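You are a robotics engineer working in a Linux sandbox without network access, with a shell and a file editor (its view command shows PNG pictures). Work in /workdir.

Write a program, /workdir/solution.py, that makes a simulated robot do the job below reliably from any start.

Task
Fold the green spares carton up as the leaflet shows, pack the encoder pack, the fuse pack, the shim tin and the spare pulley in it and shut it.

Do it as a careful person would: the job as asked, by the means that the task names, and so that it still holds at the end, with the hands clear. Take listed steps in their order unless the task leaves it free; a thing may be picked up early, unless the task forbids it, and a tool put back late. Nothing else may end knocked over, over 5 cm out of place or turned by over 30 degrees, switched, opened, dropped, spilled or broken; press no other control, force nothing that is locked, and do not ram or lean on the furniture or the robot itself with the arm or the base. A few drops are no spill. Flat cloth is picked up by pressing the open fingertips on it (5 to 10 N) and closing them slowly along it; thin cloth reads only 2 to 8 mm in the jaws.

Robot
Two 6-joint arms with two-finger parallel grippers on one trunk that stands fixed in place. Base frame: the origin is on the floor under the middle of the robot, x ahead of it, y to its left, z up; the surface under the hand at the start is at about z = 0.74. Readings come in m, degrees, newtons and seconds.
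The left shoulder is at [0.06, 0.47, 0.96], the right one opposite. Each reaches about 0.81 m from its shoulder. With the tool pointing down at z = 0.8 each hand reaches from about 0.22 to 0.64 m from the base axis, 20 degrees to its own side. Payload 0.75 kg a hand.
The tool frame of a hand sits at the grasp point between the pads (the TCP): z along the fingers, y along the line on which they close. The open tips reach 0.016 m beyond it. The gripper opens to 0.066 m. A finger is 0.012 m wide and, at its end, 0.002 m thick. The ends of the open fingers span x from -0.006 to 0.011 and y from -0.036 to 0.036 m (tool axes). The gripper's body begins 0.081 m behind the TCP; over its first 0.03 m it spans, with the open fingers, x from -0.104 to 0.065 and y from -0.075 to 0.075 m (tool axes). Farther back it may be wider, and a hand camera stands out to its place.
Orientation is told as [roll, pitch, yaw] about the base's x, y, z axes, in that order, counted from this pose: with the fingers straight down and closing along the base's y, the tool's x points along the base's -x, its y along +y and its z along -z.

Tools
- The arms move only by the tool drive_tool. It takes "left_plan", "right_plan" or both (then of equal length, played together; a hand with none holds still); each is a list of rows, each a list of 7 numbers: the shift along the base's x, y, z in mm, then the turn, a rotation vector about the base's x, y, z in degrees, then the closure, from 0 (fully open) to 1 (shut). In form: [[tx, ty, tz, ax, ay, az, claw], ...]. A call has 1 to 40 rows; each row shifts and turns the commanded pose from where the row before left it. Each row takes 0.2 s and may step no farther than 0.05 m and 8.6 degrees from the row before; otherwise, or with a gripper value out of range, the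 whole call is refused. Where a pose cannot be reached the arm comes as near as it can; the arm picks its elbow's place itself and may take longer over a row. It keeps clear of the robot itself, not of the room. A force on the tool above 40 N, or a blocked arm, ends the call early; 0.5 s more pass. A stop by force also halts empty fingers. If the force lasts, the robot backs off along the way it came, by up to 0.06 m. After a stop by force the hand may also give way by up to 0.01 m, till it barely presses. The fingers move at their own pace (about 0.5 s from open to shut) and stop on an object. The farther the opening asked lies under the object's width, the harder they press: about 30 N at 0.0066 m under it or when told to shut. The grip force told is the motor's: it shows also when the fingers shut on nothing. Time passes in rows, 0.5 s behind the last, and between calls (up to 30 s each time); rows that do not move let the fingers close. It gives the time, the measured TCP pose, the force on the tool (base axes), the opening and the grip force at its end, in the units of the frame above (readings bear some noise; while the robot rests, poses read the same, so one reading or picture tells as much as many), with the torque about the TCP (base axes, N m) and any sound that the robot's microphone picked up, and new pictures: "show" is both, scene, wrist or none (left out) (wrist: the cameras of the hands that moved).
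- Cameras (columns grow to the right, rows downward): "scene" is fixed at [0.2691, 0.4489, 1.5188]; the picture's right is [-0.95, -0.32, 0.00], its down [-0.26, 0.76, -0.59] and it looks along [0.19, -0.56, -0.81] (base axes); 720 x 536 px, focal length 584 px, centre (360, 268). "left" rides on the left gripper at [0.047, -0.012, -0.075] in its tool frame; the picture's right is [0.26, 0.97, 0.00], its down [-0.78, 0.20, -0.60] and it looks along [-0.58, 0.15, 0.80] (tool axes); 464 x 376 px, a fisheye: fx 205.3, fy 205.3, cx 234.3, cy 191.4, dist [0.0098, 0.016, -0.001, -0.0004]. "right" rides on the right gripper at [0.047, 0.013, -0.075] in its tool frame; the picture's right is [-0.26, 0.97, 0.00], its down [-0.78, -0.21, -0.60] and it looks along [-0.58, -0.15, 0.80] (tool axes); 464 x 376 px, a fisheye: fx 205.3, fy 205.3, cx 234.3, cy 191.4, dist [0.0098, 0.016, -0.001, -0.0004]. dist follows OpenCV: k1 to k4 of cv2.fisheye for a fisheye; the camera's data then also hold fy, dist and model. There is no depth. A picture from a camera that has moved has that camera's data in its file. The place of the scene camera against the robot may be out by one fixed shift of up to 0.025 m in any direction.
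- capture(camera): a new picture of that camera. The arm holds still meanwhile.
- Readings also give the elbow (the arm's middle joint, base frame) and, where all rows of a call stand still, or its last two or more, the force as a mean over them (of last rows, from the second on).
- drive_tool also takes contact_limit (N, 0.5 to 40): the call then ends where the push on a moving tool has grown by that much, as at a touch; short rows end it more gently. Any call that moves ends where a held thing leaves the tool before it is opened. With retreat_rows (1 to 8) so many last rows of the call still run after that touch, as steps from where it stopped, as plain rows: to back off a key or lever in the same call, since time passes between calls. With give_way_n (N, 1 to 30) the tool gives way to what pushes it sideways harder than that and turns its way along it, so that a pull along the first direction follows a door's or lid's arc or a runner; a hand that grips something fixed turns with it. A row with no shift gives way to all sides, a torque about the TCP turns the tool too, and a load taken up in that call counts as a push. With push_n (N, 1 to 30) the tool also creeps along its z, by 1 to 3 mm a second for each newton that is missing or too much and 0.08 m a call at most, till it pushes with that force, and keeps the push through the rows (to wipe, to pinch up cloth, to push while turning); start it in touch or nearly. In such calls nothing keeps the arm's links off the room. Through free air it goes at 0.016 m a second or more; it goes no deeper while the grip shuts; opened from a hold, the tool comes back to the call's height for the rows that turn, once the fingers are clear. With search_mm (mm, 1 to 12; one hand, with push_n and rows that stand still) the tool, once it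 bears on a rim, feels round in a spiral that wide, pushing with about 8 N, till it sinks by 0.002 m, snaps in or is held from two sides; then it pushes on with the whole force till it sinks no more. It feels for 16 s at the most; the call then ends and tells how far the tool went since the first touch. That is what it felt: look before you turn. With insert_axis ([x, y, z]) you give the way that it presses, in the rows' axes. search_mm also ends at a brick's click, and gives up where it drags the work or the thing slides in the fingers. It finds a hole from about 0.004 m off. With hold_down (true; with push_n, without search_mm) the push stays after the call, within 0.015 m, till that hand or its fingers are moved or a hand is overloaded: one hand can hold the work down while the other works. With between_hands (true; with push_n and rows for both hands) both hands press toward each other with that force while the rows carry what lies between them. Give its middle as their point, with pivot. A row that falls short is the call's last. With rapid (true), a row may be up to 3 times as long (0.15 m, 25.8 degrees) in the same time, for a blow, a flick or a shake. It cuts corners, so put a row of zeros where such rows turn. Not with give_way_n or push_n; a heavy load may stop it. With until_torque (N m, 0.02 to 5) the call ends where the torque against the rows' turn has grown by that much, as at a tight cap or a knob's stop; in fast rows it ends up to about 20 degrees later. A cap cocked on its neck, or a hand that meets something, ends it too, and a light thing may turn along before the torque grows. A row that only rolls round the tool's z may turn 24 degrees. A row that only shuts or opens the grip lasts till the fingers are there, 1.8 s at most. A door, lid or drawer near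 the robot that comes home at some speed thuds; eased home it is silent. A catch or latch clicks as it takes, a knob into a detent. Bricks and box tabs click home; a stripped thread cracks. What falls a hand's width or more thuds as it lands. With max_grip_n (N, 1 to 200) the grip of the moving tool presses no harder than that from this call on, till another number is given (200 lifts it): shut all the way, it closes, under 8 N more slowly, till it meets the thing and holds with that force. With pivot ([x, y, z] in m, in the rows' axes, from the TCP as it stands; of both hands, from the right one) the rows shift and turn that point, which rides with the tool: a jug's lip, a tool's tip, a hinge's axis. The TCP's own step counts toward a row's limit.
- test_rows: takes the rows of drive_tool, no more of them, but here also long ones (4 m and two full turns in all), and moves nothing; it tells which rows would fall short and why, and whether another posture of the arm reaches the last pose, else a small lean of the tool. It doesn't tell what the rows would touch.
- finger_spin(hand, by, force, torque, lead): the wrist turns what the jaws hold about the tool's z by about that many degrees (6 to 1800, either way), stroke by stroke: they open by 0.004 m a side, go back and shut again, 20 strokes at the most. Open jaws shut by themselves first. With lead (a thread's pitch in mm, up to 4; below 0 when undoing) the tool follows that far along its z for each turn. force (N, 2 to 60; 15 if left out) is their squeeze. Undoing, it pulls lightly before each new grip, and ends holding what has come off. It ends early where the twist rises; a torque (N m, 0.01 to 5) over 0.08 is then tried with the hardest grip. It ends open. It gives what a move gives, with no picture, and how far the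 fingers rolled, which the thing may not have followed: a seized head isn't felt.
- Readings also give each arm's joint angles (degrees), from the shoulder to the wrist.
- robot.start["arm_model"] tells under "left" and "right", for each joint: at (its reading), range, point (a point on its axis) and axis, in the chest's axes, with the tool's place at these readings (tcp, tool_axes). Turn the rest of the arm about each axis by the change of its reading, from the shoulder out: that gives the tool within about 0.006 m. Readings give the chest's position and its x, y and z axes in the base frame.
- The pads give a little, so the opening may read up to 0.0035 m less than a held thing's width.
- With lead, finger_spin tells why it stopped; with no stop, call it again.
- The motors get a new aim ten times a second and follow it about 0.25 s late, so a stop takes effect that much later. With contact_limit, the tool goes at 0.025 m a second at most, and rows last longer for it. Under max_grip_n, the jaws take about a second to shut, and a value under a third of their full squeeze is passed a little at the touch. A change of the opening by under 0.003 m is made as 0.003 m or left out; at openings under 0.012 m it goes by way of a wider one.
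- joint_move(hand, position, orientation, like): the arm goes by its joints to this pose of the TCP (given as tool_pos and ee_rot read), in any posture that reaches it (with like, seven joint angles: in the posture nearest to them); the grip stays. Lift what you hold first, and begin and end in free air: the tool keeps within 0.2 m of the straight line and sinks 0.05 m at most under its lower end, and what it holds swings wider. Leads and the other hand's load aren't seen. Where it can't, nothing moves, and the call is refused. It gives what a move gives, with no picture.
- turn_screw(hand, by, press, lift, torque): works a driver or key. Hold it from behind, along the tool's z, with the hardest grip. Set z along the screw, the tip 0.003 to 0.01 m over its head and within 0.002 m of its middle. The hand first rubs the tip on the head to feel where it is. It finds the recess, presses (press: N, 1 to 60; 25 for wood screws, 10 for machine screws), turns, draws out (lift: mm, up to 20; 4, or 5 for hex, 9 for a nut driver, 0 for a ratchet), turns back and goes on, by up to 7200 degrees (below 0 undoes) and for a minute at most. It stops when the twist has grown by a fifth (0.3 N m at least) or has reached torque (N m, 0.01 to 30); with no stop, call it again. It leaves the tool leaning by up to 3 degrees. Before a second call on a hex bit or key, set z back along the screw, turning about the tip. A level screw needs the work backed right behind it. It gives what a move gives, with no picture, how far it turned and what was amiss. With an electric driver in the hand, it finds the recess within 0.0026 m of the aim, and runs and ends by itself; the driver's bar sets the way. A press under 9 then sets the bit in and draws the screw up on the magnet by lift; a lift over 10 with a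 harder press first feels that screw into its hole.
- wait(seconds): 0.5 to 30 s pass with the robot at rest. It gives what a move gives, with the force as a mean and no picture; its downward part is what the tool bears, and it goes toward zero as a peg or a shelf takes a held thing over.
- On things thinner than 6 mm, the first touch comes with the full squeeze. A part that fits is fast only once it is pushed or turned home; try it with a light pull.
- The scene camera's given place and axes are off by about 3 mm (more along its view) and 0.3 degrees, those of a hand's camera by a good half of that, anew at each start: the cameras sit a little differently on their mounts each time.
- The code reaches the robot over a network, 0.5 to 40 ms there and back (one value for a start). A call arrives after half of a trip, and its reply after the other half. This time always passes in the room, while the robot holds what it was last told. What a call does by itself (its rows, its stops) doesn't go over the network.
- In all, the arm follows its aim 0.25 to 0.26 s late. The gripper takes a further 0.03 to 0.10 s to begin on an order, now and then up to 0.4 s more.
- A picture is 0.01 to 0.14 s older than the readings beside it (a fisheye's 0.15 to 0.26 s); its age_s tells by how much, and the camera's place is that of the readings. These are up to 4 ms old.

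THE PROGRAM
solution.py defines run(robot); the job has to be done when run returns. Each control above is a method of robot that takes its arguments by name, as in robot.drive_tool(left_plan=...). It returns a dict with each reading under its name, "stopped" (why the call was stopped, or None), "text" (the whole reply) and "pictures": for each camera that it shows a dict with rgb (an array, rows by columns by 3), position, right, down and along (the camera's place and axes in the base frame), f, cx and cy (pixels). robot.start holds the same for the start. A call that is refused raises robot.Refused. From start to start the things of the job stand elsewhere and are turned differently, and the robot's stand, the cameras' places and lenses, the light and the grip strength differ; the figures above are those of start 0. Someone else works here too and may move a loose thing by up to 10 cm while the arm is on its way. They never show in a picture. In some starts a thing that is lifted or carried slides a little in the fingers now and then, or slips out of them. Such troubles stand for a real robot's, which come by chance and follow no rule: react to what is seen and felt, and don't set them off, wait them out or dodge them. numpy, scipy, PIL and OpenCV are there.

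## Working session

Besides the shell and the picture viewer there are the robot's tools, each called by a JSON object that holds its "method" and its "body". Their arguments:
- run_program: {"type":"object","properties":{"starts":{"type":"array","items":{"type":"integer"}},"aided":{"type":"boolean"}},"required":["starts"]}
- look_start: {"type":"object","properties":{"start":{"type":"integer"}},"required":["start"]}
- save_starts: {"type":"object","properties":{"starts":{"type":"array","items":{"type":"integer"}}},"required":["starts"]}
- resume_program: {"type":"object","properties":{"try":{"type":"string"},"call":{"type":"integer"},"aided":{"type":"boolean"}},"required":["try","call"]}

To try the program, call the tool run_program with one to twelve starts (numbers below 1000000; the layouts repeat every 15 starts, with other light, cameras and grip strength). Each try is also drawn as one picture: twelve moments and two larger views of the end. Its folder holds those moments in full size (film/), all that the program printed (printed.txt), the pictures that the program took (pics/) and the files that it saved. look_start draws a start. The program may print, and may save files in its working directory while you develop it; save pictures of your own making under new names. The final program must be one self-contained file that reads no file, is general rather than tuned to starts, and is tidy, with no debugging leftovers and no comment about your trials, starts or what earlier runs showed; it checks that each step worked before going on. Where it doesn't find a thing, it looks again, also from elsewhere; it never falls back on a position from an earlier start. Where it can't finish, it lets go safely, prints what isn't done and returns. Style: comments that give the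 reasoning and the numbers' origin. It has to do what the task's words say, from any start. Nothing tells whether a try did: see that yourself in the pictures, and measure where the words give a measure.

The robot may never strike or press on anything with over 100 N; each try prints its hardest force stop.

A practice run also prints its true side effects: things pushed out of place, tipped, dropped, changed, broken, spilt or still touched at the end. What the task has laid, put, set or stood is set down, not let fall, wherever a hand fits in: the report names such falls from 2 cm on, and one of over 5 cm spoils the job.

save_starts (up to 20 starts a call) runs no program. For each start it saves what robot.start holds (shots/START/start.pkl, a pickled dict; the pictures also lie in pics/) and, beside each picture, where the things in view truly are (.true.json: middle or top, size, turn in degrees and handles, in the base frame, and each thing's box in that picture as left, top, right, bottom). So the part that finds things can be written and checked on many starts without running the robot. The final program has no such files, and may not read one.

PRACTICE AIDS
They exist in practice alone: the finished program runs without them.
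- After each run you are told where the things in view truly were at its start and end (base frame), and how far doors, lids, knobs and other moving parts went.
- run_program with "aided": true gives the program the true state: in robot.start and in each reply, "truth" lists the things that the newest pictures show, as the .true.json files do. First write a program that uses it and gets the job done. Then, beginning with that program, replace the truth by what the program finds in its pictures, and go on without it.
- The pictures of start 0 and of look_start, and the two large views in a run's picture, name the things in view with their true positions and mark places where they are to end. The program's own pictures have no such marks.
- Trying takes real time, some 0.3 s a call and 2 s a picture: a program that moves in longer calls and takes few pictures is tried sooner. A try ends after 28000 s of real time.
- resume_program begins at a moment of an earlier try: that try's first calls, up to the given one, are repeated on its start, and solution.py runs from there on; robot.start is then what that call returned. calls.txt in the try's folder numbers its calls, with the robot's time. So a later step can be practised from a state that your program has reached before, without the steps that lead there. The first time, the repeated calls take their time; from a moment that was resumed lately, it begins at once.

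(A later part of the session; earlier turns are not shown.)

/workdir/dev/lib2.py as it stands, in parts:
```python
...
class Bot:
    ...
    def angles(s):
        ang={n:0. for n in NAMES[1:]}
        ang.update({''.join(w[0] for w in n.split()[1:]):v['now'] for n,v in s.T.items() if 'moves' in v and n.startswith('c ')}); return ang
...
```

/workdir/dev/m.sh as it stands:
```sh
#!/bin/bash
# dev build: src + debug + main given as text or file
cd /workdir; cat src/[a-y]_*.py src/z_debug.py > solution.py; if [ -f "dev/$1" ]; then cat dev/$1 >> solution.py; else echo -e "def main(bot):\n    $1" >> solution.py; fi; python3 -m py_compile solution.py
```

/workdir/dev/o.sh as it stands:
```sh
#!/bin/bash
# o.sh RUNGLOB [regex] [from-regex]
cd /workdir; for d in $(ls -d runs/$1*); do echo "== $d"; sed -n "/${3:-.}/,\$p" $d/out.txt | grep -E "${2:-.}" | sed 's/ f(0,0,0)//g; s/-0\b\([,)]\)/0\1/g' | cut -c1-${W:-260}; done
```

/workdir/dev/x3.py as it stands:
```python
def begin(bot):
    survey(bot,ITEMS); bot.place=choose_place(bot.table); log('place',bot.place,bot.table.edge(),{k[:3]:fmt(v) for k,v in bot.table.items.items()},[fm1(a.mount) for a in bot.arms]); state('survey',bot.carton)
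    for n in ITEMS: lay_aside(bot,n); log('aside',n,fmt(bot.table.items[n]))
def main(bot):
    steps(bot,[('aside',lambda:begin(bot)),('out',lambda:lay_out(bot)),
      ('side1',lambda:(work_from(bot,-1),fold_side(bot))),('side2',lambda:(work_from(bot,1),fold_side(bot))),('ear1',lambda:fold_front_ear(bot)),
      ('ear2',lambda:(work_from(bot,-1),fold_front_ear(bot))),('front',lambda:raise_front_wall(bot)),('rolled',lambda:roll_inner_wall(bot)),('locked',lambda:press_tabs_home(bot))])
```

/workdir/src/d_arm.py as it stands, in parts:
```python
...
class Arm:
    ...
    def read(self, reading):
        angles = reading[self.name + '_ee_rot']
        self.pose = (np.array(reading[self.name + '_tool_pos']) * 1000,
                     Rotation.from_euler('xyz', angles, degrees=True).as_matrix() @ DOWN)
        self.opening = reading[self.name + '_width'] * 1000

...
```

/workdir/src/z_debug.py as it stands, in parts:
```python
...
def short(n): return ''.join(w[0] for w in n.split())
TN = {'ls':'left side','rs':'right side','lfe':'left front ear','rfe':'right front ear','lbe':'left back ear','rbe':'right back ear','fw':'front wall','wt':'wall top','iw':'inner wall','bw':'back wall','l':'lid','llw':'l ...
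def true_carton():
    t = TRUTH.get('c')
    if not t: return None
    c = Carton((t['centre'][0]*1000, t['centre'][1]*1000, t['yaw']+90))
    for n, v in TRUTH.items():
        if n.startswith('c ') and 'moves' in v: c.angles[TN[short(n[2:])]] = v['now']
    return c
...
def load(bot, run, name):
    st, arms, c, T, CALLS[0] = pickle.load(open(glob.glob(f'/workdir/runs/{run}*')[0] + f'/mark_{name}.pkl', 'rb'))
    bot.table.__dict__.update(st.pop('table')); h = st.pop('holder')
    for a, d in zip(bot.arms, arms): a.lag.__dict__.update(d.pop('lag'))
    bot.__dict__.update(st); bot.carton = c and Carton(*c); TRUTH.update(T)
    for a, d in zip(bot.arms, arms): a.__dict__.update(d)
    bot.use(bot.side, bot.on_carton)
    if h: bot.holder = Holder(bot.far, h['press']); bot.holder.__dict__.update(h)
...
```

```bash
cd /workdir; python3 - <<'E'
import json,glob
S=set()
for f in glob.glob('shots/*/**/*.true.json',recursive=True):
    d=json.load(open(f))
    for t in (d if isinstance(d,list) else d.get('things',d)):
        S.add(t['name'])
print(sorted(S))
E
cat dev/steps.py | sed -n '/def contact/,$p' | head -220
```

```text
['encoder pack', 'fuse pack', 'green spares carton', 'green spares carton back wall', 'green spares carton front wall', 'green spares carton inner wall', 'green spares carton inside', 'green spares carton left back ear', 'green spares carton left front ear', 'green spares carton left lid wing', 'green spares carton left side', 'green spares carton lid', 'green spares carton right back ear', 'green spares carton right front ear', 'green spares carton right lid wing', 'green spares carton right side', 'green spares carton wall top', 'green wheel', 'orange wheel', 'roller bearing', 'roller spacer', 'scrap tray', 'shim tin', 'spare pulley', 'yellow tray']
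def contact(n,u,v,R,gs,over=(),**a):
    """fingertip place whose finger(s) just touch the outer face of panel n, tip over (u,v)"""
    Q,t=pframe(n,**a); P=np.vstack([finger(g) for g in gs])@R.T@Q+[u,v,0]
    k=np.round((P[:,:2]+[180,150])*2).clip(0,[899,599]).astype(int); m=np.isin(LAB[k[:,1],k[:,0]],[IDX[x] for x in (n,)+tuple(over)])
    return Q@V(u,v,-P[m,2].max())+t,Q[:,2]
def back_ear(b,phi=125):
    N=b.N; b.tip(near=(1,0,16)); R=rx(-15)
    def way(f,F=0,off=0,up=0):
        p,n=contact('lbe',58.2+34,91.5+27,R,(1,-1),ls=90,lbe=f); return (p-off*n+up*Z,R,1,F*n)
    b.mv(near=[way(0,off=10,up=60)],free=True); b.calib(N); b.mv(near=[way(0,off=10),way(0,1)],step=12,tag='down')
    b.mv(near=[way(f,1.5) for f in np.arange(10,phi-5,15)],step=10,tag='sweep')
    b.servo([way(phi,1.5)]*2,tag='ear'); b.snap([N],'ear'); b.r.wait(seconds=9)
    b.mv(near=[way(f) for f in np.arange(phi-15,65,-15)]+[way(65,off=5),way(65,off=5,up=60)],step=12,tag='back'); b.snap([N],'back')
def park(b,near=True,far=True):
    b.mv(near=near and [((0,150,130),T,0)],far=far and [((0,-150,130),rx(45),0)],step=40,turn=8)
def carry(b,x=295):
    N,Fh=b.N,b.Fh; b.tip(near=LOW,far=(1,0,16)); R=rx(15)@rz(-90); du=x-b.C[0]
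    b.mv(far=[((-58,-10,90),R,.45)],free=True); b.calib(Fh); b.mv(far=[((-58,-10,20),),(None,None,1),3],tag='pinch')
    b.mv(far=[((-58,-10,45),ry(-5)@R),((-58+du,-10,45),)],step=10,tag='carry'); b.snap([Fh],'carry')
    tip=V(232+du,58,4); b.mv(near=[(tip+V(0,50,80),rx(-48),0),(tip+V(0,45,10),)],free=True); b.mv(near=[(tip+V(0,40,0),),(tip,)],step=10,tag='under'); b.snap([N],'under')
    b.mv(far=[((-58+du,-10,20),R),(None,None,.45),3,((-58+du,-20,90),)],step=10,tag='down'); b.snap([N],'down'); b.frame()
def lid_up(b,top,u=232,v=58):
    N=b.N; R=rx(-48); b.tip(near=(1,33,16)); n='tf' if u>218 else 'l'
    def way(a,F): p,d=contact(n,u,v,R,(1,),bw=a); return (p,R,0,F*d/(u-61.5)*1000)
    b.mv(near=[way(a,.3) for a in np.arange(10,top-3,8)],step=12,tag='up'); b.servo([way(top,.3)]*2,tag='up'); b.snap([N],'up'); b.r.wait(seconds=9)
    b.mv(near=[way(a,0) for a in np.arange(top-8,.45*top,-8)],step=12,tag='down'); b.snap([N],'down'); return way
def pin(b,u=165,v=-35,f=13,R=H):
    a=b.ang('bw'); b.tip(far=MID); Q,t=pframe('l',bw=a); P=Q@V(u,v,3)+t; Ra=ry(-a)@R
    b.mv(far=[(P+V(0,-10,75),Ra,0)],free=True); b.mv(far=[(P+V(0,0,25),)],free=True); b.calib(b.Fh)
    b.mv(far=[(pframe('l',bw=x)[0]@V(u,v,3)+pframe('l',bw=x)[1],ry(-x)@R,0,(0,0,-1)) for x in np.linspace(a,2,4)],step=8)
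    b.mv(far=[((u,v,3),R,None,(0,0,-7)),1],step=5); z=b.at(b.Fh)[2]
    b.mv(far=[((u,v,z),None,None,(0,0,-f))],step=5,tag='pin'); b.held=(V(u,v,z),V(0,0,-f)); b.hat=b.at(b.Fh); b.J=np.zeros(3)
def unpin(b):
    p=b.at(b.Fh); b.held=None; b.mv(far=[(p,),(p+V(-1,0,15),),(p+V(-6,0,45),)],step=5); b.mv(far=[(p+V(-10,-10,120),)])
def fold_flap(b,n,u,v,R,M,r,top=130):
    N=b.N; b.tip(near=(1,33,16))
    def way(a,m): p,d=contact(n,u,v,R,(1,),**{n:a}); p[2]=max(p[2],2); return (p,R,0,m*d/r*1000)
    b.mv(near=[way(a,M) for a in np.arange(25,top-15,14)],step=10,tag='up')
    b.servo([way(a,M) for a in (top-12,top-3,top)],tag='fold'); b.snap([N],'fold'); b.r.wait(seconds=10)
    b.mv(near=[way(a,0) for a in np.arange(top-12,60,-14)],step=10,tag='back'); p=b.at(N); b.mv(near=[(p+V(0,25,20),),(p+V(0,60,70),)]); b.snap([N],'back')
def wing(b):
    N=b.N; b.tip(near=(1,33,16)); b.mv(near=[((172,150,80),T,0),((172,140,15),)],free=True); b.calib(N); b.mv(near=[((172,135,3),),((172,110,3),)],step=10,tag='under')
    pin(b); fold_flap(b,'llw',172,87.3+27,T,.15,27); unpin(b)
def part5(b):
    b.side(1); b.frame(); b.mv(far=[((0,-100,110),)]); hold(b,0,-35); back_ear(b); unhold(b); park(b)
    b.side(-1); hold(b,0,-35); back_ear(b); unhold(b); park(b); b.mark('backears'); part6(b)
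def part6(b):
    b.side(1); carry(b); hold(b,0,-35); lid_up(b,28); unhold(b); b.mark('floats'); part7(b)
def part7(b):
    b.tip(near=(1,33,16)); b.mv(near=[((243,58,20),),((243,58,2),)],step=12,tag='under'); pin(b); fold_flap(b,'tf',244,58,rx(-48),.25,26); unpin(b); b.mark('tuck')
    wing(b); park(b); b.side(-1); wing(b); park(b); b.snap(['scene']); b.mark('wings')
```

```bash
cd /workdir; ls dev; ls runs | tail -12
```

```text
b.sh
e1.py
e10.py
e2.py
e3.py
e4.py
e5.py
e6.py
e7.py
e8.py
e9.py
geo.py
lay.py
lib0.py
lib1.py
lib2.py
m.sh
mont.py
o.sh
steps.py
t1.py
t10.py
t11.py
t12.py
t13.py
t14.py
t15.py
t2.py
t3.py
t4.py
t5.py
t6.py
t7.py
t8.py
t9.py
vis0.py
vis1.py
x1.py
x2.py
x3.py
037_start13
038_start13
039_start1
039_start11
039_start12
039_start4
039_start5
040_start0
040_start2
041_start2
042_start13
042_start4
```

```bash
cd /workdir; python3 - <<'E'
import re
s=open('src/z_debug.py').read()
s=s.replace("'tf':'tuck'}","'lf':'tuck'}")
s=s.replace("c.angles[TN[short(n[2:])]] = v['now']","c.angles[TN.get(short(n[2:]), 'tuck')] = v['now']")
open('src/z_debug.py','w').write(s)
E
grep -o "green spares carton [a-z ]*" -rh runs/042_start13/ 2>/dev/null | sort | uniq -c; dev/m.sh x3.py
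```

```text
      1 green spares carton up
```

{"method": "run_program", "body": {"starts": [4,13,12,6], "aided": true}}

```text
start 4: the program ran to its end; ended at 117 s after 82 calls; force stops 0; side effects: none; picture: runs/043_start4/film.png
truly, at the start (base frame, m): green spares carton middle [0.369, 0.091, 0.741], turned -120.0 degrees; encoder pack middle [0.635, 0.189, 0.749], turned -83.0 degrees; green spares carton inside top [0.37, 0.091, 0.743], turned -120.0 degrees; fuse pack middle [0.323, -0.188, 0.749], turned 45.0 degrees; shim tin middle [0.294, -0.06, 0.749], turned 4.0 degrees; spare pulley middle [0.293, 0.294, 0.748], turned -43.0 degrees; green spares carton right back ear middle [0.383, -0.048, 0.741], turned to 0.0 degrees (shut 90.0, open 0.0); green spares carton left side middle [0.426, 0.189, 0.741], turned to 0.0 degrees (shut 90.0, open 0.0); green spares carton left front ear middle [0.352, 0.232, 0.741], turned to -0.0 degrees (shut 90.0, open 0.0); green spares carton right side middle [0.312, -0.006, 0.741], turned to 0.0 degrees (shut 90.0, open 0.0); green spares carton right lid wing middle [0.459, -0.08, 0.741], turned to 0.0 degrees (shut 90.0, open 0.0); green spares carton left back ear middle [0.497, 0.147, 0.741], turned to 0.0 degrees (shut 90.0, open 0.0); green spares carton back wall middle [0.441, 0.05, 0.741], turned to -0.0 degrees (shut 90.0, open 0.0); green spares carton right front ear middle [0.238, 0.037, 0.741], turned to -0.0 degrees (shut 90.0, open 0.0); yellow tray middle [0.405, 0.42, 0.752], turned -180.0 degrees; green spares carton front wall middle [0.297, 0.133, 0.741], turned to -0.0 degrees (shut 90.0, open 0.0)
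truly, at the end (base frame, m): green spares carton middle [0.384, 0.01, 0.742], turned -107.0 degrees; encoder pack middle [0.592, 0.262, 0.749], turned -83.0 degrees; green spares carton inside top [0.386, 0.01, 0.743], turned -107.0 degrees; fuse pack middle [0.322, -0.239, 0.749], turned 0.0 degrees; spare pulley middle [0.293, 0.294, 0.748], turned -43.0 degrees; green spares carton front wall middle [0.305, 0.035, 0.742], turned to 0.1 degrees (shut 90.0, open 0.0); green spares carton left side middle [0.418, 0.118, 0.742], turned to 0.0 degrees (shut 90.0, open 0.0); green spares carton back wall middle [0.464, -0.014, 0.742], turned to 0.0 degrees (shut 90.0, open 0.0); green spares carton wall top middle [0.281, 0.042, 0.742], turned to 0.0 degrees (shut 90.0, open 0.0); green spares carton left front ear middle [0.336, 0.143, 0.742], turned to 0.0 degrees (shut 90.0, open 0.0); green spares carton left back ear middle [0.497, 0.094, 0.742], turned to 0.1 degrees (shut 90.0, open 0.0); green spares carton inner wall middle [0.258, 0.049, 0.742], turned to 0.0 degrees (shut 90.0, open 0.0); green spares carton right front ear middle [0.27, -0.073, 0.742], turned to 0.0 degrees (shut 90.0, open 0.0); green spares carton right side middle [0.351, -0.098, 0.742], turned to 0.0 degrees (shut 90.0, open 0.0); green spares carton right back ear middle [0.43, -0.122, 0.742], turned to 0.0 degrees (shut 90.0, open 0.0); green spares carton lid middle [0.539, -0.037, 0.742], turned to -0.0 degrees (shut 90.0, open 0.0)
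truly, parts that move: green spares carton right back ear turns from 90 (shut) to 0 (open) degrees: 0 at the start, 0 to 0 on the way, 0 at the end; green spares carton left side turns from 90 (shut) to 0 (open) degrees: 0 at the start, 0 to 0 on the way, 0 at the end; green spares carton left front ear turns from 90 (shut) to 0 (open) degrees: -0 at the start, -0 to -0 on the way, 0 at the end; green spares carton right side turns from 90 (shut) to 0 (open) degrees: 0 at the start, 0 to 0 on the way, 0 at the end; green spares carton right lid wing turns from 90 (shut) to 0 (open) degrees: 0 at the start, 0 to 0 on the way, 0 at the end; green spares carton left back ear turns from 90 (shut) to 0 (open) degrees: 0 at the start, 0 to 0.1 on the way, 0.1 at the end; green spares carton back wall turns from 90 (shut) to 0 (open) degrees: -0 at the start, -0 to -0 on the way, 0 at the end; green spares carton right front ear turns from 90 (shut) to 0 (open) degrees: -0 at the start, -0 to -0 on the way, 0 at the end

start 13: the program ran to its end; ended at 231 s after 125 calls; force stops 0; side effects: kit box is still touched; picture: runs/043_start13/film.png
truly, at the start (base frame, m): green spares carton middle [0.401, -0.005, 0.741], turned -90.0 degrees; encoder pack middle [0.282, 0.165, 0.749], turned -58.0 degrees; green spares carton inside top [0.403, -0.005, 0.743], turned -90.0 degrees; fuse pack middle [0.343, -0.231, 0.749], turned -85.0 degrees; shim tin middle [0.512, -0.162, 0.749], turned 178.0 degrees; spare pulley middle [0.508, 0.212, 0.748], turned -80.0 degrees; green spares carton left front ear middle [0.315, 0.108, 0.741], turned to -0.0 degrees (shut 90.0, open 0.0); green spares carton left side middle [0.4, 0.109, 0.741],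 turned to 0.0 degrees (shut 90.0, open 0.0); green spares carton front wall middle [0.318, -0.005, 0.741], turned to -0.0 degrees (shut 90.0, open 0.0); green spares carton wall top middle [0.293, -0.005, 0.741], turned to -0.0 degrees (shut 90.0, open 0.0); green spares carton inner wall middle [0.269, -0.005, 0.741], turned to 0.0 degrees (shut 90.0, open 0.0); green spares carton left back ear middle [0.483, 0.109, 0.741], turned to 0.0 degrees (shut 90.0, open 0.0); green spares carton right front ear middle [0.316, -0.118, 0.741], turned to -0.0 degrees (shut 90.0, open 0.0); green spares carton right side middle [0.402, -0.118, 0.741], turned to 0.0 degrees (shut 90.0, open 0.0); yellow tray middle [0.405, 0.32, 0.752], turned -180.0 degrees; green spares carton back wall middle [0.484, -0.004, 0.741], turned to -0.0 degrees (shut 90.0, open 0.0)
truly, at the end (base frame, m): green spares carton middle [0.395, 0.004, 0.741], turned -90.0 degrees; encoder pack middle [0.266, 0.253, 0.749], turned -1.0 degrees; green spares carton inside top [0.396, 0.004, 0.743], turned -90.0 degrees; fuse pack middle [0.349, -0.247, 0.749], turned 1.0 degrees; shim tin middle [0.376, -0.329, 0.749], turned -177.0 degrees; spare pulley middle [0.543, 0.251, 0.748], turned -80.0 degrees; green spares carton left front ear middle [0.325, 0.074, 0.767], turned to 66.0 degrees (shut 90.0, open 0.0); green spares carton right side middle [0.395, -0.091, 0.763], turned to 79.2 degrees (shut 90.0, open 0.0); green spares carton front wall middle [0.311, 0.004, 0.742], turned to 0.2 degrees (shut 90.0, open 0.0); green spares carton back wall middle [0.478, 0.005, 0.741], turned to -0.0 degrees (shut 90.0, open 0.0); green spares carton wall top middle [0.287, 0.003, 0.742], turned to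 -0.0 degrees (shut 90.0, open 0.0); green spares carton right back ear middle [0.478, -0.091, 0.763], turned to 0.0 degrees (shut 90.0, open 0.0); green spares carton right front ear middle [0.31, -0.092, 0.763], turned to -0.6 degrees (shut 90.0, open 0.0); green spares carton left side middle [0.394, 0.099, 0.763], turned to 80.4 degrees (shut 90.0, open 0.0); green spares carton inner wall middle [0.262, 0.003, 0.742], turned to -0.0 degrees (shut 90.0, open 0.0); green spares carton left back ear middle [0.477, 0.1, 0.763], turned to -1.3 degrees (shut 90.0, open 0.0)
truly, parts that move: green spares carton left front ear turns from 90 (shut) to 0 (open) degrees: -0 at the start, -2.2 to 115.4 on the way, 66 at the end; green spares carton left side turns from 90 (shut) to 0 (open) degrees: 0 at the start, 0 to 135.4 on the way, 80.4 at the end; green spares carton front wall turns from 90 (shut) to 0 (open) degrees: -0 at the start, -0 to 0.8 on the way, 0.2 at the end; green spares carton wall top turns from 90 (shut) to 0 (open) degrees: -0 at the start, -0 to -0 on the way, -0 at the end; green spares carton inner wall turns from 90 (shut) to 0 (open) degrees: 0 at the start, 0 to 0 on the way, -0 at the end; green spares carton left back ear turns from 90 (shut) to 0 (open) degrees: 0 at the start, -2.2 to 0.1 on the way, -1.3 at the end; green spares carton right front ear turns from 90 (shut) to 0 (open) degrees: -0 at the start, -0.6 to -0 on the way, -0.6 at the end; green spares carton right side turns from 90 (shut) to 0 (open) degrees: 0 at the start, 0 to 134 on the way, 79.2 at the end

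start 12: the program ran to its end; ended at 96 s after 69 calls; force stops 0; side effects: none; picture: runs/043_start12/film.png
truly, at the start (base frame, m): green spares carton middle [0.402, 0.104, 0.741], turned -69.0 degrees; encoder pack middle [0.38, 0.312, 0.749], turned -115.0 degrees; green spares carton inside top [0.404, 0.105, 0.743], turned -69.0 degrees; fuse pack middle [0.536, -0.042, 0.749], turned -166.0 degrees; shim tin middle [0.34, -0.104, 0.749], turned 12.0 degrees; spare pulley middle [0.304, 0.338, 0.748], turned -174.0 degrees; green spares carton right front ear middle [0.363, -0.032, 0.741], turned to -0.0 degrees (shut 90.0, open 0.0); green spares carton inner wall middle [0.279, 0.057, 0.741], turned to -0.0 degrees (shut 90.0, open 0.0); green spares carton wall top middle [0.302, 0.066, 0.741], turned to -0.0 degrees (shut 90.0, open 0.0); green spares carton front wall middle [0.325, 0.074, 0.741], turned to -0.0 degrees (shut 90.0, open 0.0); green spares carton right side middle [0.443, -0.001, 0.741], turned to 0.0 degrees (shut 90.0, open 0.0); green spares carton left front ear middle [0.282, 0.179, 0.741], turned to -0.0 degrees (shut 90.0, open 0.0); green spares carton left side middle [0.362, 0.21, 0.741], turned to 0.0 degrees (shut 90.0, open 0.0); green spares carton left back ear middle [0.439, 0.239, 0.741], turned to 0.0 degrees (shut 90.0, open 0.0); green spares carton right back ear middle [0.52, 0.029, 0.741], turned to 0.0 degrees (shut 90.0, open 0.0); green spares carton back wall middle [0.48, 0.134, 0.741], turned to -0.0 degrees (shut 90.0, open 0.0)
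truly, at the end (base frame, m): green spares carton middle [0.408, 0.026, 0.742], turned -71.0 degrees; encoder pack middle [0.38, 0.312, 0.749], turned -115.0 degrees; green spares carton inside top [0.41, 0.027, 0.743], turned -71.0 degrees; fuse pack middle [0.446, -0.221, 0.749], turned 178.0 degrees; shim tin middle [0.336, -0.223, 0.749], turned 12.0 degrees; spare pulley middle [0.304, 0.338, 0.748], turned -174.0 degrees; green spares carton back wall middle [0.487, 0.054, 0.742], turned to 0.0 degrees (shut 90.0, open 0.0); green spares carton front wall middle [0.33, -0.001, 0.742], turned to 0.0 degrees (shut 90.0, open 0.0); green spares carton left side middle [0.371, 0.133, 0.742], turned to 0.1 degrees (shut 90.0, open 0.0); green spares carton wall top middle [0.306, -0.009, 0.742], turned to -0.0 degrees (shut 90.0, open 0.0); green spares carton left back ear middle [0.449, 0.16, 0.742], turned to 0.1 degrees (shut 90.0, open 0.0); green spares carton right side middle [0.446, -0.081, 0.742], turned to 0.1 degrees (shut 90.0, open 0.0); green spares carton left front ear middle [0.291, 0.105, 0.742], turned to 0.0 degrees (shut 90.0, open 0.0); green spares carton right back ear middle [0.523, -0.053, 0.742], turned to 0.1 degrees (shut 90.0, open 0.0); green spares carton inner wall middle [0.283, -0.017, 0.742], turned to -0.0 degrees (shut 90.0, open 0.0); green spares carton lid middle [0.561, 0.079, 0.742], turned to -0.0 degrees (shut 90.0, open 0.0)
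truly, parts that move: green spares carton right front ear turns from 90 (shut) to 0 (open) degrees: -0 at the start, -0 to -0 on the way, 0 at the end; green spares carton inner wall turns from 90 (shut) to 0 (open) degrees: -0 at the start, -0 to -0 on the way, -0 at the end; green spares carton wall top turns from 90 (shut) to 0 (open) degrees: -0 at the start, -0 to -0 on the way, -0 at the end; green spares carton front wall turns from 90 (shut) to 0 (open) degrees: -0 at the start, -0 to -0 on the way, 0 at the end; green spares carton right side turns from 90 (shut) to 0 (open) degrees: 0 at the start, 0 to 0.1 on the way, 0.1 at the end; green spares carton left front ear turns from 90 (shut) to 0 (open) degrees: -0 at the start, -0 to -0 on the way, 0 at the end; green spares carton left side turns from 90 (shut) to 0 (open) degrees: 0 at the start, 0 to 0.1 on the way, 0.1 at the end; green spares carton left back ear turns from 90 (shut) to 0 (open) degrees: 0 at the start, 0 to 0.1 on the way, 0.1 at the end

start 6: the program ran to its end; ended at 201 s after 107 calls; force stops 0; side effects: kit box is still touched; picture: runs/043_start6/film.png
truly, at the start (base frame, m): green spares carton middle [0.389, 0.121, 0.741], turned -88.0 degrees; encoder pack middle [0.413, 0.32, 0.749], turned -14.0 degrees; green spares carton inside top [0.391, 0.121, 0.743], turned -88.0 degrees; fuse pack middle [0.472, -0.077, 0.749], turned 106.0 degrees; shim tin middle [0.308, -0.143, 0.749], turned 119.0 degrees; spare pulley middle [0.489, 0.302, 0.748], turned 88.0 degrees; green spares carton right front ear middle [0.307, 0.005, 0.741], turned to -0.0 degrees (shut 90.0, open 0.0); green spares carton right side middle [0.392, 0.008, 0.741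], turned to 0.0 degrees (shut 90.0, open 0.0); green spares carton wall top middle [0.281, 0.117, 0.741], turned to -0.0 degrees (shut 90.0, open 0.0); green spares carton inner wall middle [0.256, 0.117, 0.741], turned to 0.0 degrees (shut 90.0, open 0.0); green spares carton front wall middle [0.306, 0.118, 0.741], turned to -0.0 degrees (shut 90.0, open 0.0); green spares carton right back ear middle [0.475, 0.01, 0.741], turned to 0.0 degrees (shut 90.0, open 0.0); green spares carton left front ear middle [0.3, 0.231, 0.741], turned to -0.0 degrees (shut 90.0, open 0.0); green spares carton left side middle [0.386, 0.234, 0.741], turned to 0.0 degrees (shut 90.0, open 0.0); green spares carton back wall middle [0.472, 0.123, 0.741], turned to -0.0 degrees (shut 90.0, open 0.0); scrap tray middle [0.505, -0.22, 0.754], turned -90.0 degrees
truly, at the end (base frame, m): green spares carton middle [0.394, 0.032, 0.741], turned -85.0 degrees; encoder pack middle [0.413, 0.32, 0.749], turned -14.0 degrees; green spares carton inside top [0.396, 0.032, 0.743], turned -85.0 degrees; shim tin middle [0.284, -0.217, 0.749], turned 119.0 degrees; spare pulley middle [0.489, 0.302, 0.748], turned 88.0 degrees; green spares carton left front ear middle [0.32, 0.097, 0.767], turned to 66.8 degrees (shut 90.0, open 0.0); green spares carton right side middle [0.402, -0.063, 0.763], turned to 80.2 degrees (shut 90.0, open 0.0); green spares carton front wall middle [0.311, 0.025, 0.742], turned to 0.2 degrees (shut 90.0, open 0.0); green spares carton back wall middle [0.477, 0.039, 0.741], turned to -0.0 degrees (shut 90.0, open 0.0); green spares carton wall top middle [0.286, 0.023, 0.742], turned to -0.0 degrees (shut 90.0, open 0.0); green spares carton left side middle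 [0.386, 0.127, 0.763], turned to 80.3 degrees (shut 90.0, open 0.0); green spares carton right front ear middle [0.317, -0.07, 0.763], turned to -1.2 degrees (shut 90.0, open 0.0); green spares carton right back ear middle [0.484, -0.057, 0.762], turned to -1.2 degrees (shut 90.0, open 0.0); green spares carton inner wall middle [0.262, 0.021, 0.742], turned to -0.0 degrees (shut 90.0, open 0.0); green spares carton left back ear middle [0.469, 0.134, 0.763], turned to -1.2 degrees (shut 90.0, open 0.0); green spares carton lid middle [0.555, 0.045, 0.742], turned to 0.0 degrees (shut 90.0, open 0.0)
truly, parts that move: green spares carton right front ear turns from 90 (shut) to 0 (open) degrees: -0 at the start, -2.5 to 0.1 on the way, -1.2 at the end; green spares carton right side turns from 90 (shut) to 0 (open) degrees: 0 at the start, 0 to 135.6 on the way, 80.2 at the end; green spares carton wall top turns from 90 (shut) to 0 (open) degrees: -0 at the start, -0 to -0 on the way, -0 at the end; green spares carton inner wall turns from 90 (shut) to 0 (open) degrees: 0 at the start, 0 to 0 on the way, -0 at the end; green spares carton front wall turns from 90 (shut) to 0 (open) degrees: -0 at the start, -0 to 1.1 on the way, 0.2 at the end; green spares carton right back ear turns from 90 (shut) to 0 (open) degrees: 0 at the start, -2.4 to 0.1 on the way, -1.2 at the end; green spares carton left front ear turns from 90 (shut) to 0 (open) degrees: -0 at the start, -2.9 to 116.1 on the way, 66.8 at the end; green spares carton left side turns from 90 (shut) to 0 (open) degrees: 0 at the start, 0 to 135.8 on the way, 80.3 at the end
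```

```bash
cd /workdir; dev/o.sh 043_start4 . 'MARK aside'; dev/o.sh 043_start12 . 'MARK aside'
```

```text
== runs/043_start4
MARK aside call 41 t 62.7
[66] work_from:1151 R(-1,146,132) e(-0.6,-3.6,1.8) F(1,6,2) w66/0 L(-1,-152,131) e(-0.5,-2.0,1.0) F(-8,2,1) w66/0 
[70] hold:1129 L(0,0,33) e(0.2,-0.3,-1.8) F(-1,-1,3) w66/0 
   >> #5 hold:1129 l m0.84 fix(-1.9,-3.2,1.3,0.8,2.0,0.4) true (369,91,-30) est (-2.4,-3.8,-1.7)  
[71] press_down:1110 L(1,0,12) e(1.0,0.4,0.2) F(-1,0,3) w66/0 
[72] press_down:1111 L(1,0,6) e(0.8,-0.4,3.1) f(0,0,-6) F(-12,-2,19) w65/0 
[73] press_down:1114 L(0,-1,6) e(-0.4,-0.3,0.1) f(0,0,-12) F(-1,1,8) w66/0 
[76] slide:1165 L(60,46,7) e(4.1,-9.3,0.9) f(3,3,-12) F(-10,-6,17) w66/0 
[77] slide:1165 L(61,47,7) e(4.5,-8.4,0.9) f(3,4,-12) F(-7,-7,17) w66/0 
[78] slide:1165 L(61,48,7) e(4.7,-7.6,0.8) f(1,5,-12) F(-5,-8,17) w66/0 
[80] let_go:1141 L(0,0,15) e(-0.1,0.5,-1.3) F(7,6,-7) w66/0 
[81] let_go:1142 L(2,-12,48) e(1.2,-0.9,-1.7) F(6,7,-5) w66/0 
   >> #6 slide:1173 l m0.82 fix(-2.0,-3.1,0.6,-0.3,2.2,0.4) true (391,30,-21) est (-3.6,-5.0,-1.9)  
[84] hold:1129 L(0,1,36) e(0.1,1.3,1.1) F(-7,-3,3) w66/0 
   >> #7 hold:1129 l m0.84 fix(-2.1,-3.4,1.1,0.8,2.0,0.4) true (391,30,-21) est (-3.0,-3.8,-2.0)  
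[85] press_down:1110 L(1,-1,13) e(1.0,-1.2,0.7) F(-7,-2,3) w66/0 
[86] press_down:1111 L(1,-2,6) e(0.7,-1.8,3.3) f(0,0,-6) F(-8,-5,16) w66/0 
[87] press_down:1114 L(1,-2,6) e(-0.1,-0.0,0.1) f(0,0,-12) F(5,3,6) w66/0 
[90] slide:1165 L(5,10,7) e(1.4,-4.1,0.4) f(1,4,-12) F(5,-2,9) w66/0 
[91] let_go:1141 L(0,-3,13) e(-0.7,-1.2,-2.6) F(5,6,-5) w66/0 
[92] let_go:1142 L(1,-13,48) e(0.3,-1.7,-1.5) F(7,7,-6) w66/0 
   >> #8 slide:1173 l m0.81 fix(-2.1,-3.2,0.5,-0.1,2.1,0.5) true (387,16,-19) est (-3.0,-4.6,-1.0)  
[95] hold:1129 L(2,-1,35) e(1.7,-0.5,-0.2) F(-8,-4,4) w66/0 
   >> #9 hold:1129 l m0.84 fix(-2.1,-3.4,0.8,0.8,2.1,0.5) true (387,16,-19) est (-2.6,-3.8,-1.2)  
[96] press_down:1110 L(1,1,14) e(1.1,0.6,1.9) F(2,1,2) w66/0 
[97] press_down:1111 L(-1,-1,6) e(-0.8,-0.7,3.2) f(0,0,-6) F(-9,-6,15) w66/0 
[98] press_down:1114 L(-2,-2,7) e(-1.6,-1.5,0.3) f(0,0,-12) F(7,5,4) w66/0 
[100] slide:1165 L(-1,-8,7) e(1.0,-8.5,0.2) f(0,1,-12) F(5,-2,11) w66/0 
[102] slide:1165 L(-8,7,8) e(-6.0,6.1,1.5) f(5,6,-12) F(-1,-1,3) w66/0 
[103] slide:1165 L(-6,6,8) e(-4.7,5.5,1.3) f(8,6,-12) F(-6,-3,4) w66/0 
[104] let_go:1141 L(-3,-3,14) e(-0.9,-0.9,-2.4) F(6,7,-7) w66/0 
[106] let_go:1142 L(-4,-12,47) e(-1.3,0.6,-2.8) F(5,6,-5) w66/0 
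   >> #10 slide:1173 l m0.81 fix(-2.1,-3.3,0.6,-0.0,2.0,0.4) true (382,11,-18) est (-3.7,-4.2,-1.1)  
[108] hold:1129 L(-1,1,38) e(-0.7,1.0,2.9) F(-5,-3,3) w66/0 
   >> #11 hold:1129 l m0.83 fix(-2.2,-3.4,0.6,0.8,2.1,0.4) true (382,11,-18) est (-3.2,-3.8,-1.2)  
[109] press_down:1110 L(-1,1,12) e(-1.1,0.9,-0.2) F(-6,-3,3) w66/0 
[110] press_down:1111 L(0,0,6) e(0.2,0.4,2.9) f(0,0,-6) F(-11,-6,18) w66/0 
[112] press_down:1114 L(0,0,6) e(-0.1,-0.0,0.3) f(0,0,-12) F(-3,0,4) w66/0 
[114] slide:1165 L(4,-9,6) e(-1.0,-4.5,0.2) f(2,-2,-12) F(1,3,10) w66/0 
[116] let_go:1141 L(0,-1,14) e(0.3,-1.7,-1.1) F(6,6,-5) w66/0 
[117] let_go:1142 L(0,-12,50) e(-0.5,-2.2,0.2) F(6,6,-6) w66/0 
   >> #12 slide:1173 l m0.80 fix(-2.3,-3.4,0.9,0.2,2.0,0.4) true (384,10,-17) est (-2.9,-3.9,-1.4)  
FAIL the carton does not slide into place 1176
END t=117 calls=82 pics=13 real=119 cpu=5 from 14:41:20
== runs/043_start12
MARK aside call 31 t 46.0
[49] work_from:1151 R(2,149,132) e(1.7,-1.2,1.9) F(-14,3,0) w66/0 L(2,-155,130) e(1.5,-5.0,-0.3) F(4,6,-3) w66/0 
[52] hold:1129 L(1,-1,34) e(1.1,-1.0,-1.4) F(-3,-6,4) w66/0 
   >> #6 hold:1129 l m0.79 fix(4.4,2.4,3.2,0.0,-1.7,-0.6) true (402,104,21) est (5.9,4.9,2.4)  
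[54] press_down:1110 L(2,0,11) e(1.8,0.2,-1.0) F(1,0,2) w66/0 
[55] press_down:1111 L(1,0,7) e(1.2,-0.2,3.7) f(0,0,-6) F(-2,-10,19) w66/0 
[56] press_down:1114 L(1,-1,7) e(-0.1,-0.4,-0.1) f(0,0,-12) F(0,1,9) w66/0 
[58] slide:1165 L(-21,71,5) e(5.1,-3.5,-2.0) f(-1,4,-12) F(0,-11,16) w66/0 
[59] slide:1165 L(-28,75,5) e(-2.3,1.3,-1.7) f(-1,7,-12) F(-1,-8,8) w66/0 
[61] let_go:1141 L(-2,-1,8) e(-3.0,-0.6,-5.8) F(3,4,-6) w66/0 
[62] let_go:1142 L(1,-13,47) e(-0.2,-2.8,-2.8) F(7,7,-6) w66/0 
   >> #7 slide:1173 l m0.82 fix(4.3,2.2,4.7,-0.9,-2.2,-0.7) true (403,33,20) est (6.5,6.4,2.7)  
[65] hold:1129 L(3,1,35) e(2.5,0.9,0.3) F(-3,-6,4) w66/0 
   >> #8 hold:1129 l m0.75 fix(4.4,2.6,4.1,-0.3,-1.5,-0.6) true (403,33,20) est (6.3,5.3,2.7)  
[66] press_down:1110 L(2,1,12) e(1.6,1.2,-0.0) F(-3,-7,4) w66/0 
[67] press_down:1111 L(0,0,6) e(0.5,-0.0,3.0) f(0,0,-6) F(1,-2,15) w66/0 
[68] press_down:1114 L(0,-2,6) e(-0.3,-1.6,0.5) f(0,0,-12) F(3,7,6) w66/0 
[71] slide:1165 L(0,8,6) e(-0.7,1.1,-0.6) f(0,4,-12) F(-3,-6,15) w66/0 
[72] let_go:1141 L(-1,-3,7) e(-1.4,-1.2,-7.7) F(2,3,-6) w66/0 
[74] let_go:1142 L(1,-12,46) e(0.7,-0.7,-4.3) F(8,7,-6) w66/0 
   >> #9 slide:1173 l m0.81 fix(4.4,2.3,4.8,-0.7,-2.1,-0.6) true (405,31,19) est (6.3,6.7,2.9)  
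[76] hold:1129 L(-1,2,36) e(-0.9,2.1,0.8) F(-3,-7,4) w66/0 
   >> #10 hold:1129 l m0.76 fix(4.4,2.7,3.9,-0.2,-1.5,-0.6) true (405,31,19) est (6.2,5.6,2.9)  
[77] press_down:1110 L(0,1,13) e(-0.2,1.2,0.9) F(-2,-6,4) w66/0 
[78] press_down:1111 L(0,1,6) e(-0.2,1.0,2.9) f(0,0,-6) F(-3,-11,17) w66/0 
[80] press_down:1114 L(0,1,6) e(-0.2,0.1,0.2) f(0,0,-12) F(0,2,7) w66/0 
[82] slide:1165 L(-1,6,5) e(1.4,-1.3,-0.7) f(-1,3,-12) F(-2,-10,17) w66/0 
[84] let_go:1141 L(-2,-1,9) e(-1.3,-1.8,-5.0) F(5,5,-7) w66/0 
[85] let_go:1142 L(-1,-10,47) e(-0.7,-0.6,-3.2) F(8,7,-6) w66/0 
   >> #11 slide:1173 l m0.79 fix(4.4,2.4,5.2,-0.9,-2.2,-0.6) true (406,30,19) est (6.6,5.9,2.8)  
[87] hold:1129 L(0,0,36) e(-0.3,0.4,1.2) F(-3,-9,4) w66/0 
   >> #12 hold:1129 l m0.75 fix(4.5,2.7,4.4,-0.3,-1.4,-0.6) true (406,30,19) est (6.2,5.0,2.8)  
[88] press_down:1110 L(1,-2,11) e(0.6,-1.6,-1.2) F(-3,-6,3) w66/0 
[90] press_down:1111 L(1,2,6) e(1.2,1.9,3.2) f(0,0,-6) F(-4,-10,16) w66/0 
[91] press_down:1114 L(1,2,6) e(-0.1,-0.0,0.2) f(0,0,-12) F(-2,-5,10) w66/0 
[93] slide:1165 L(0,6,6) e(1.4,-0.5,-0.5) f(-1,2,-12) F(-1,-6,16) w66/0 
[95] let_go:1141 L(1,2,12) e(-0.5,0.6,-2.5) F(7,7,-6) w66/0 
[96] let_go:1142 L(2,-10,48) e(0.6,-1.8,-1.8) F(7,8,-6) w66/0 
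   >> #13 slide:1173 l m0.78 fix(4.3,2.5,4.9,-0.8,-2.1,-0.6) true (408,26,19) est (7.2,6.3,2.7)  
FAIL the carton does not slide into place 1176
END t=96 calls=69 pics=14 real=98 cpu=5 from 14:41:20
```

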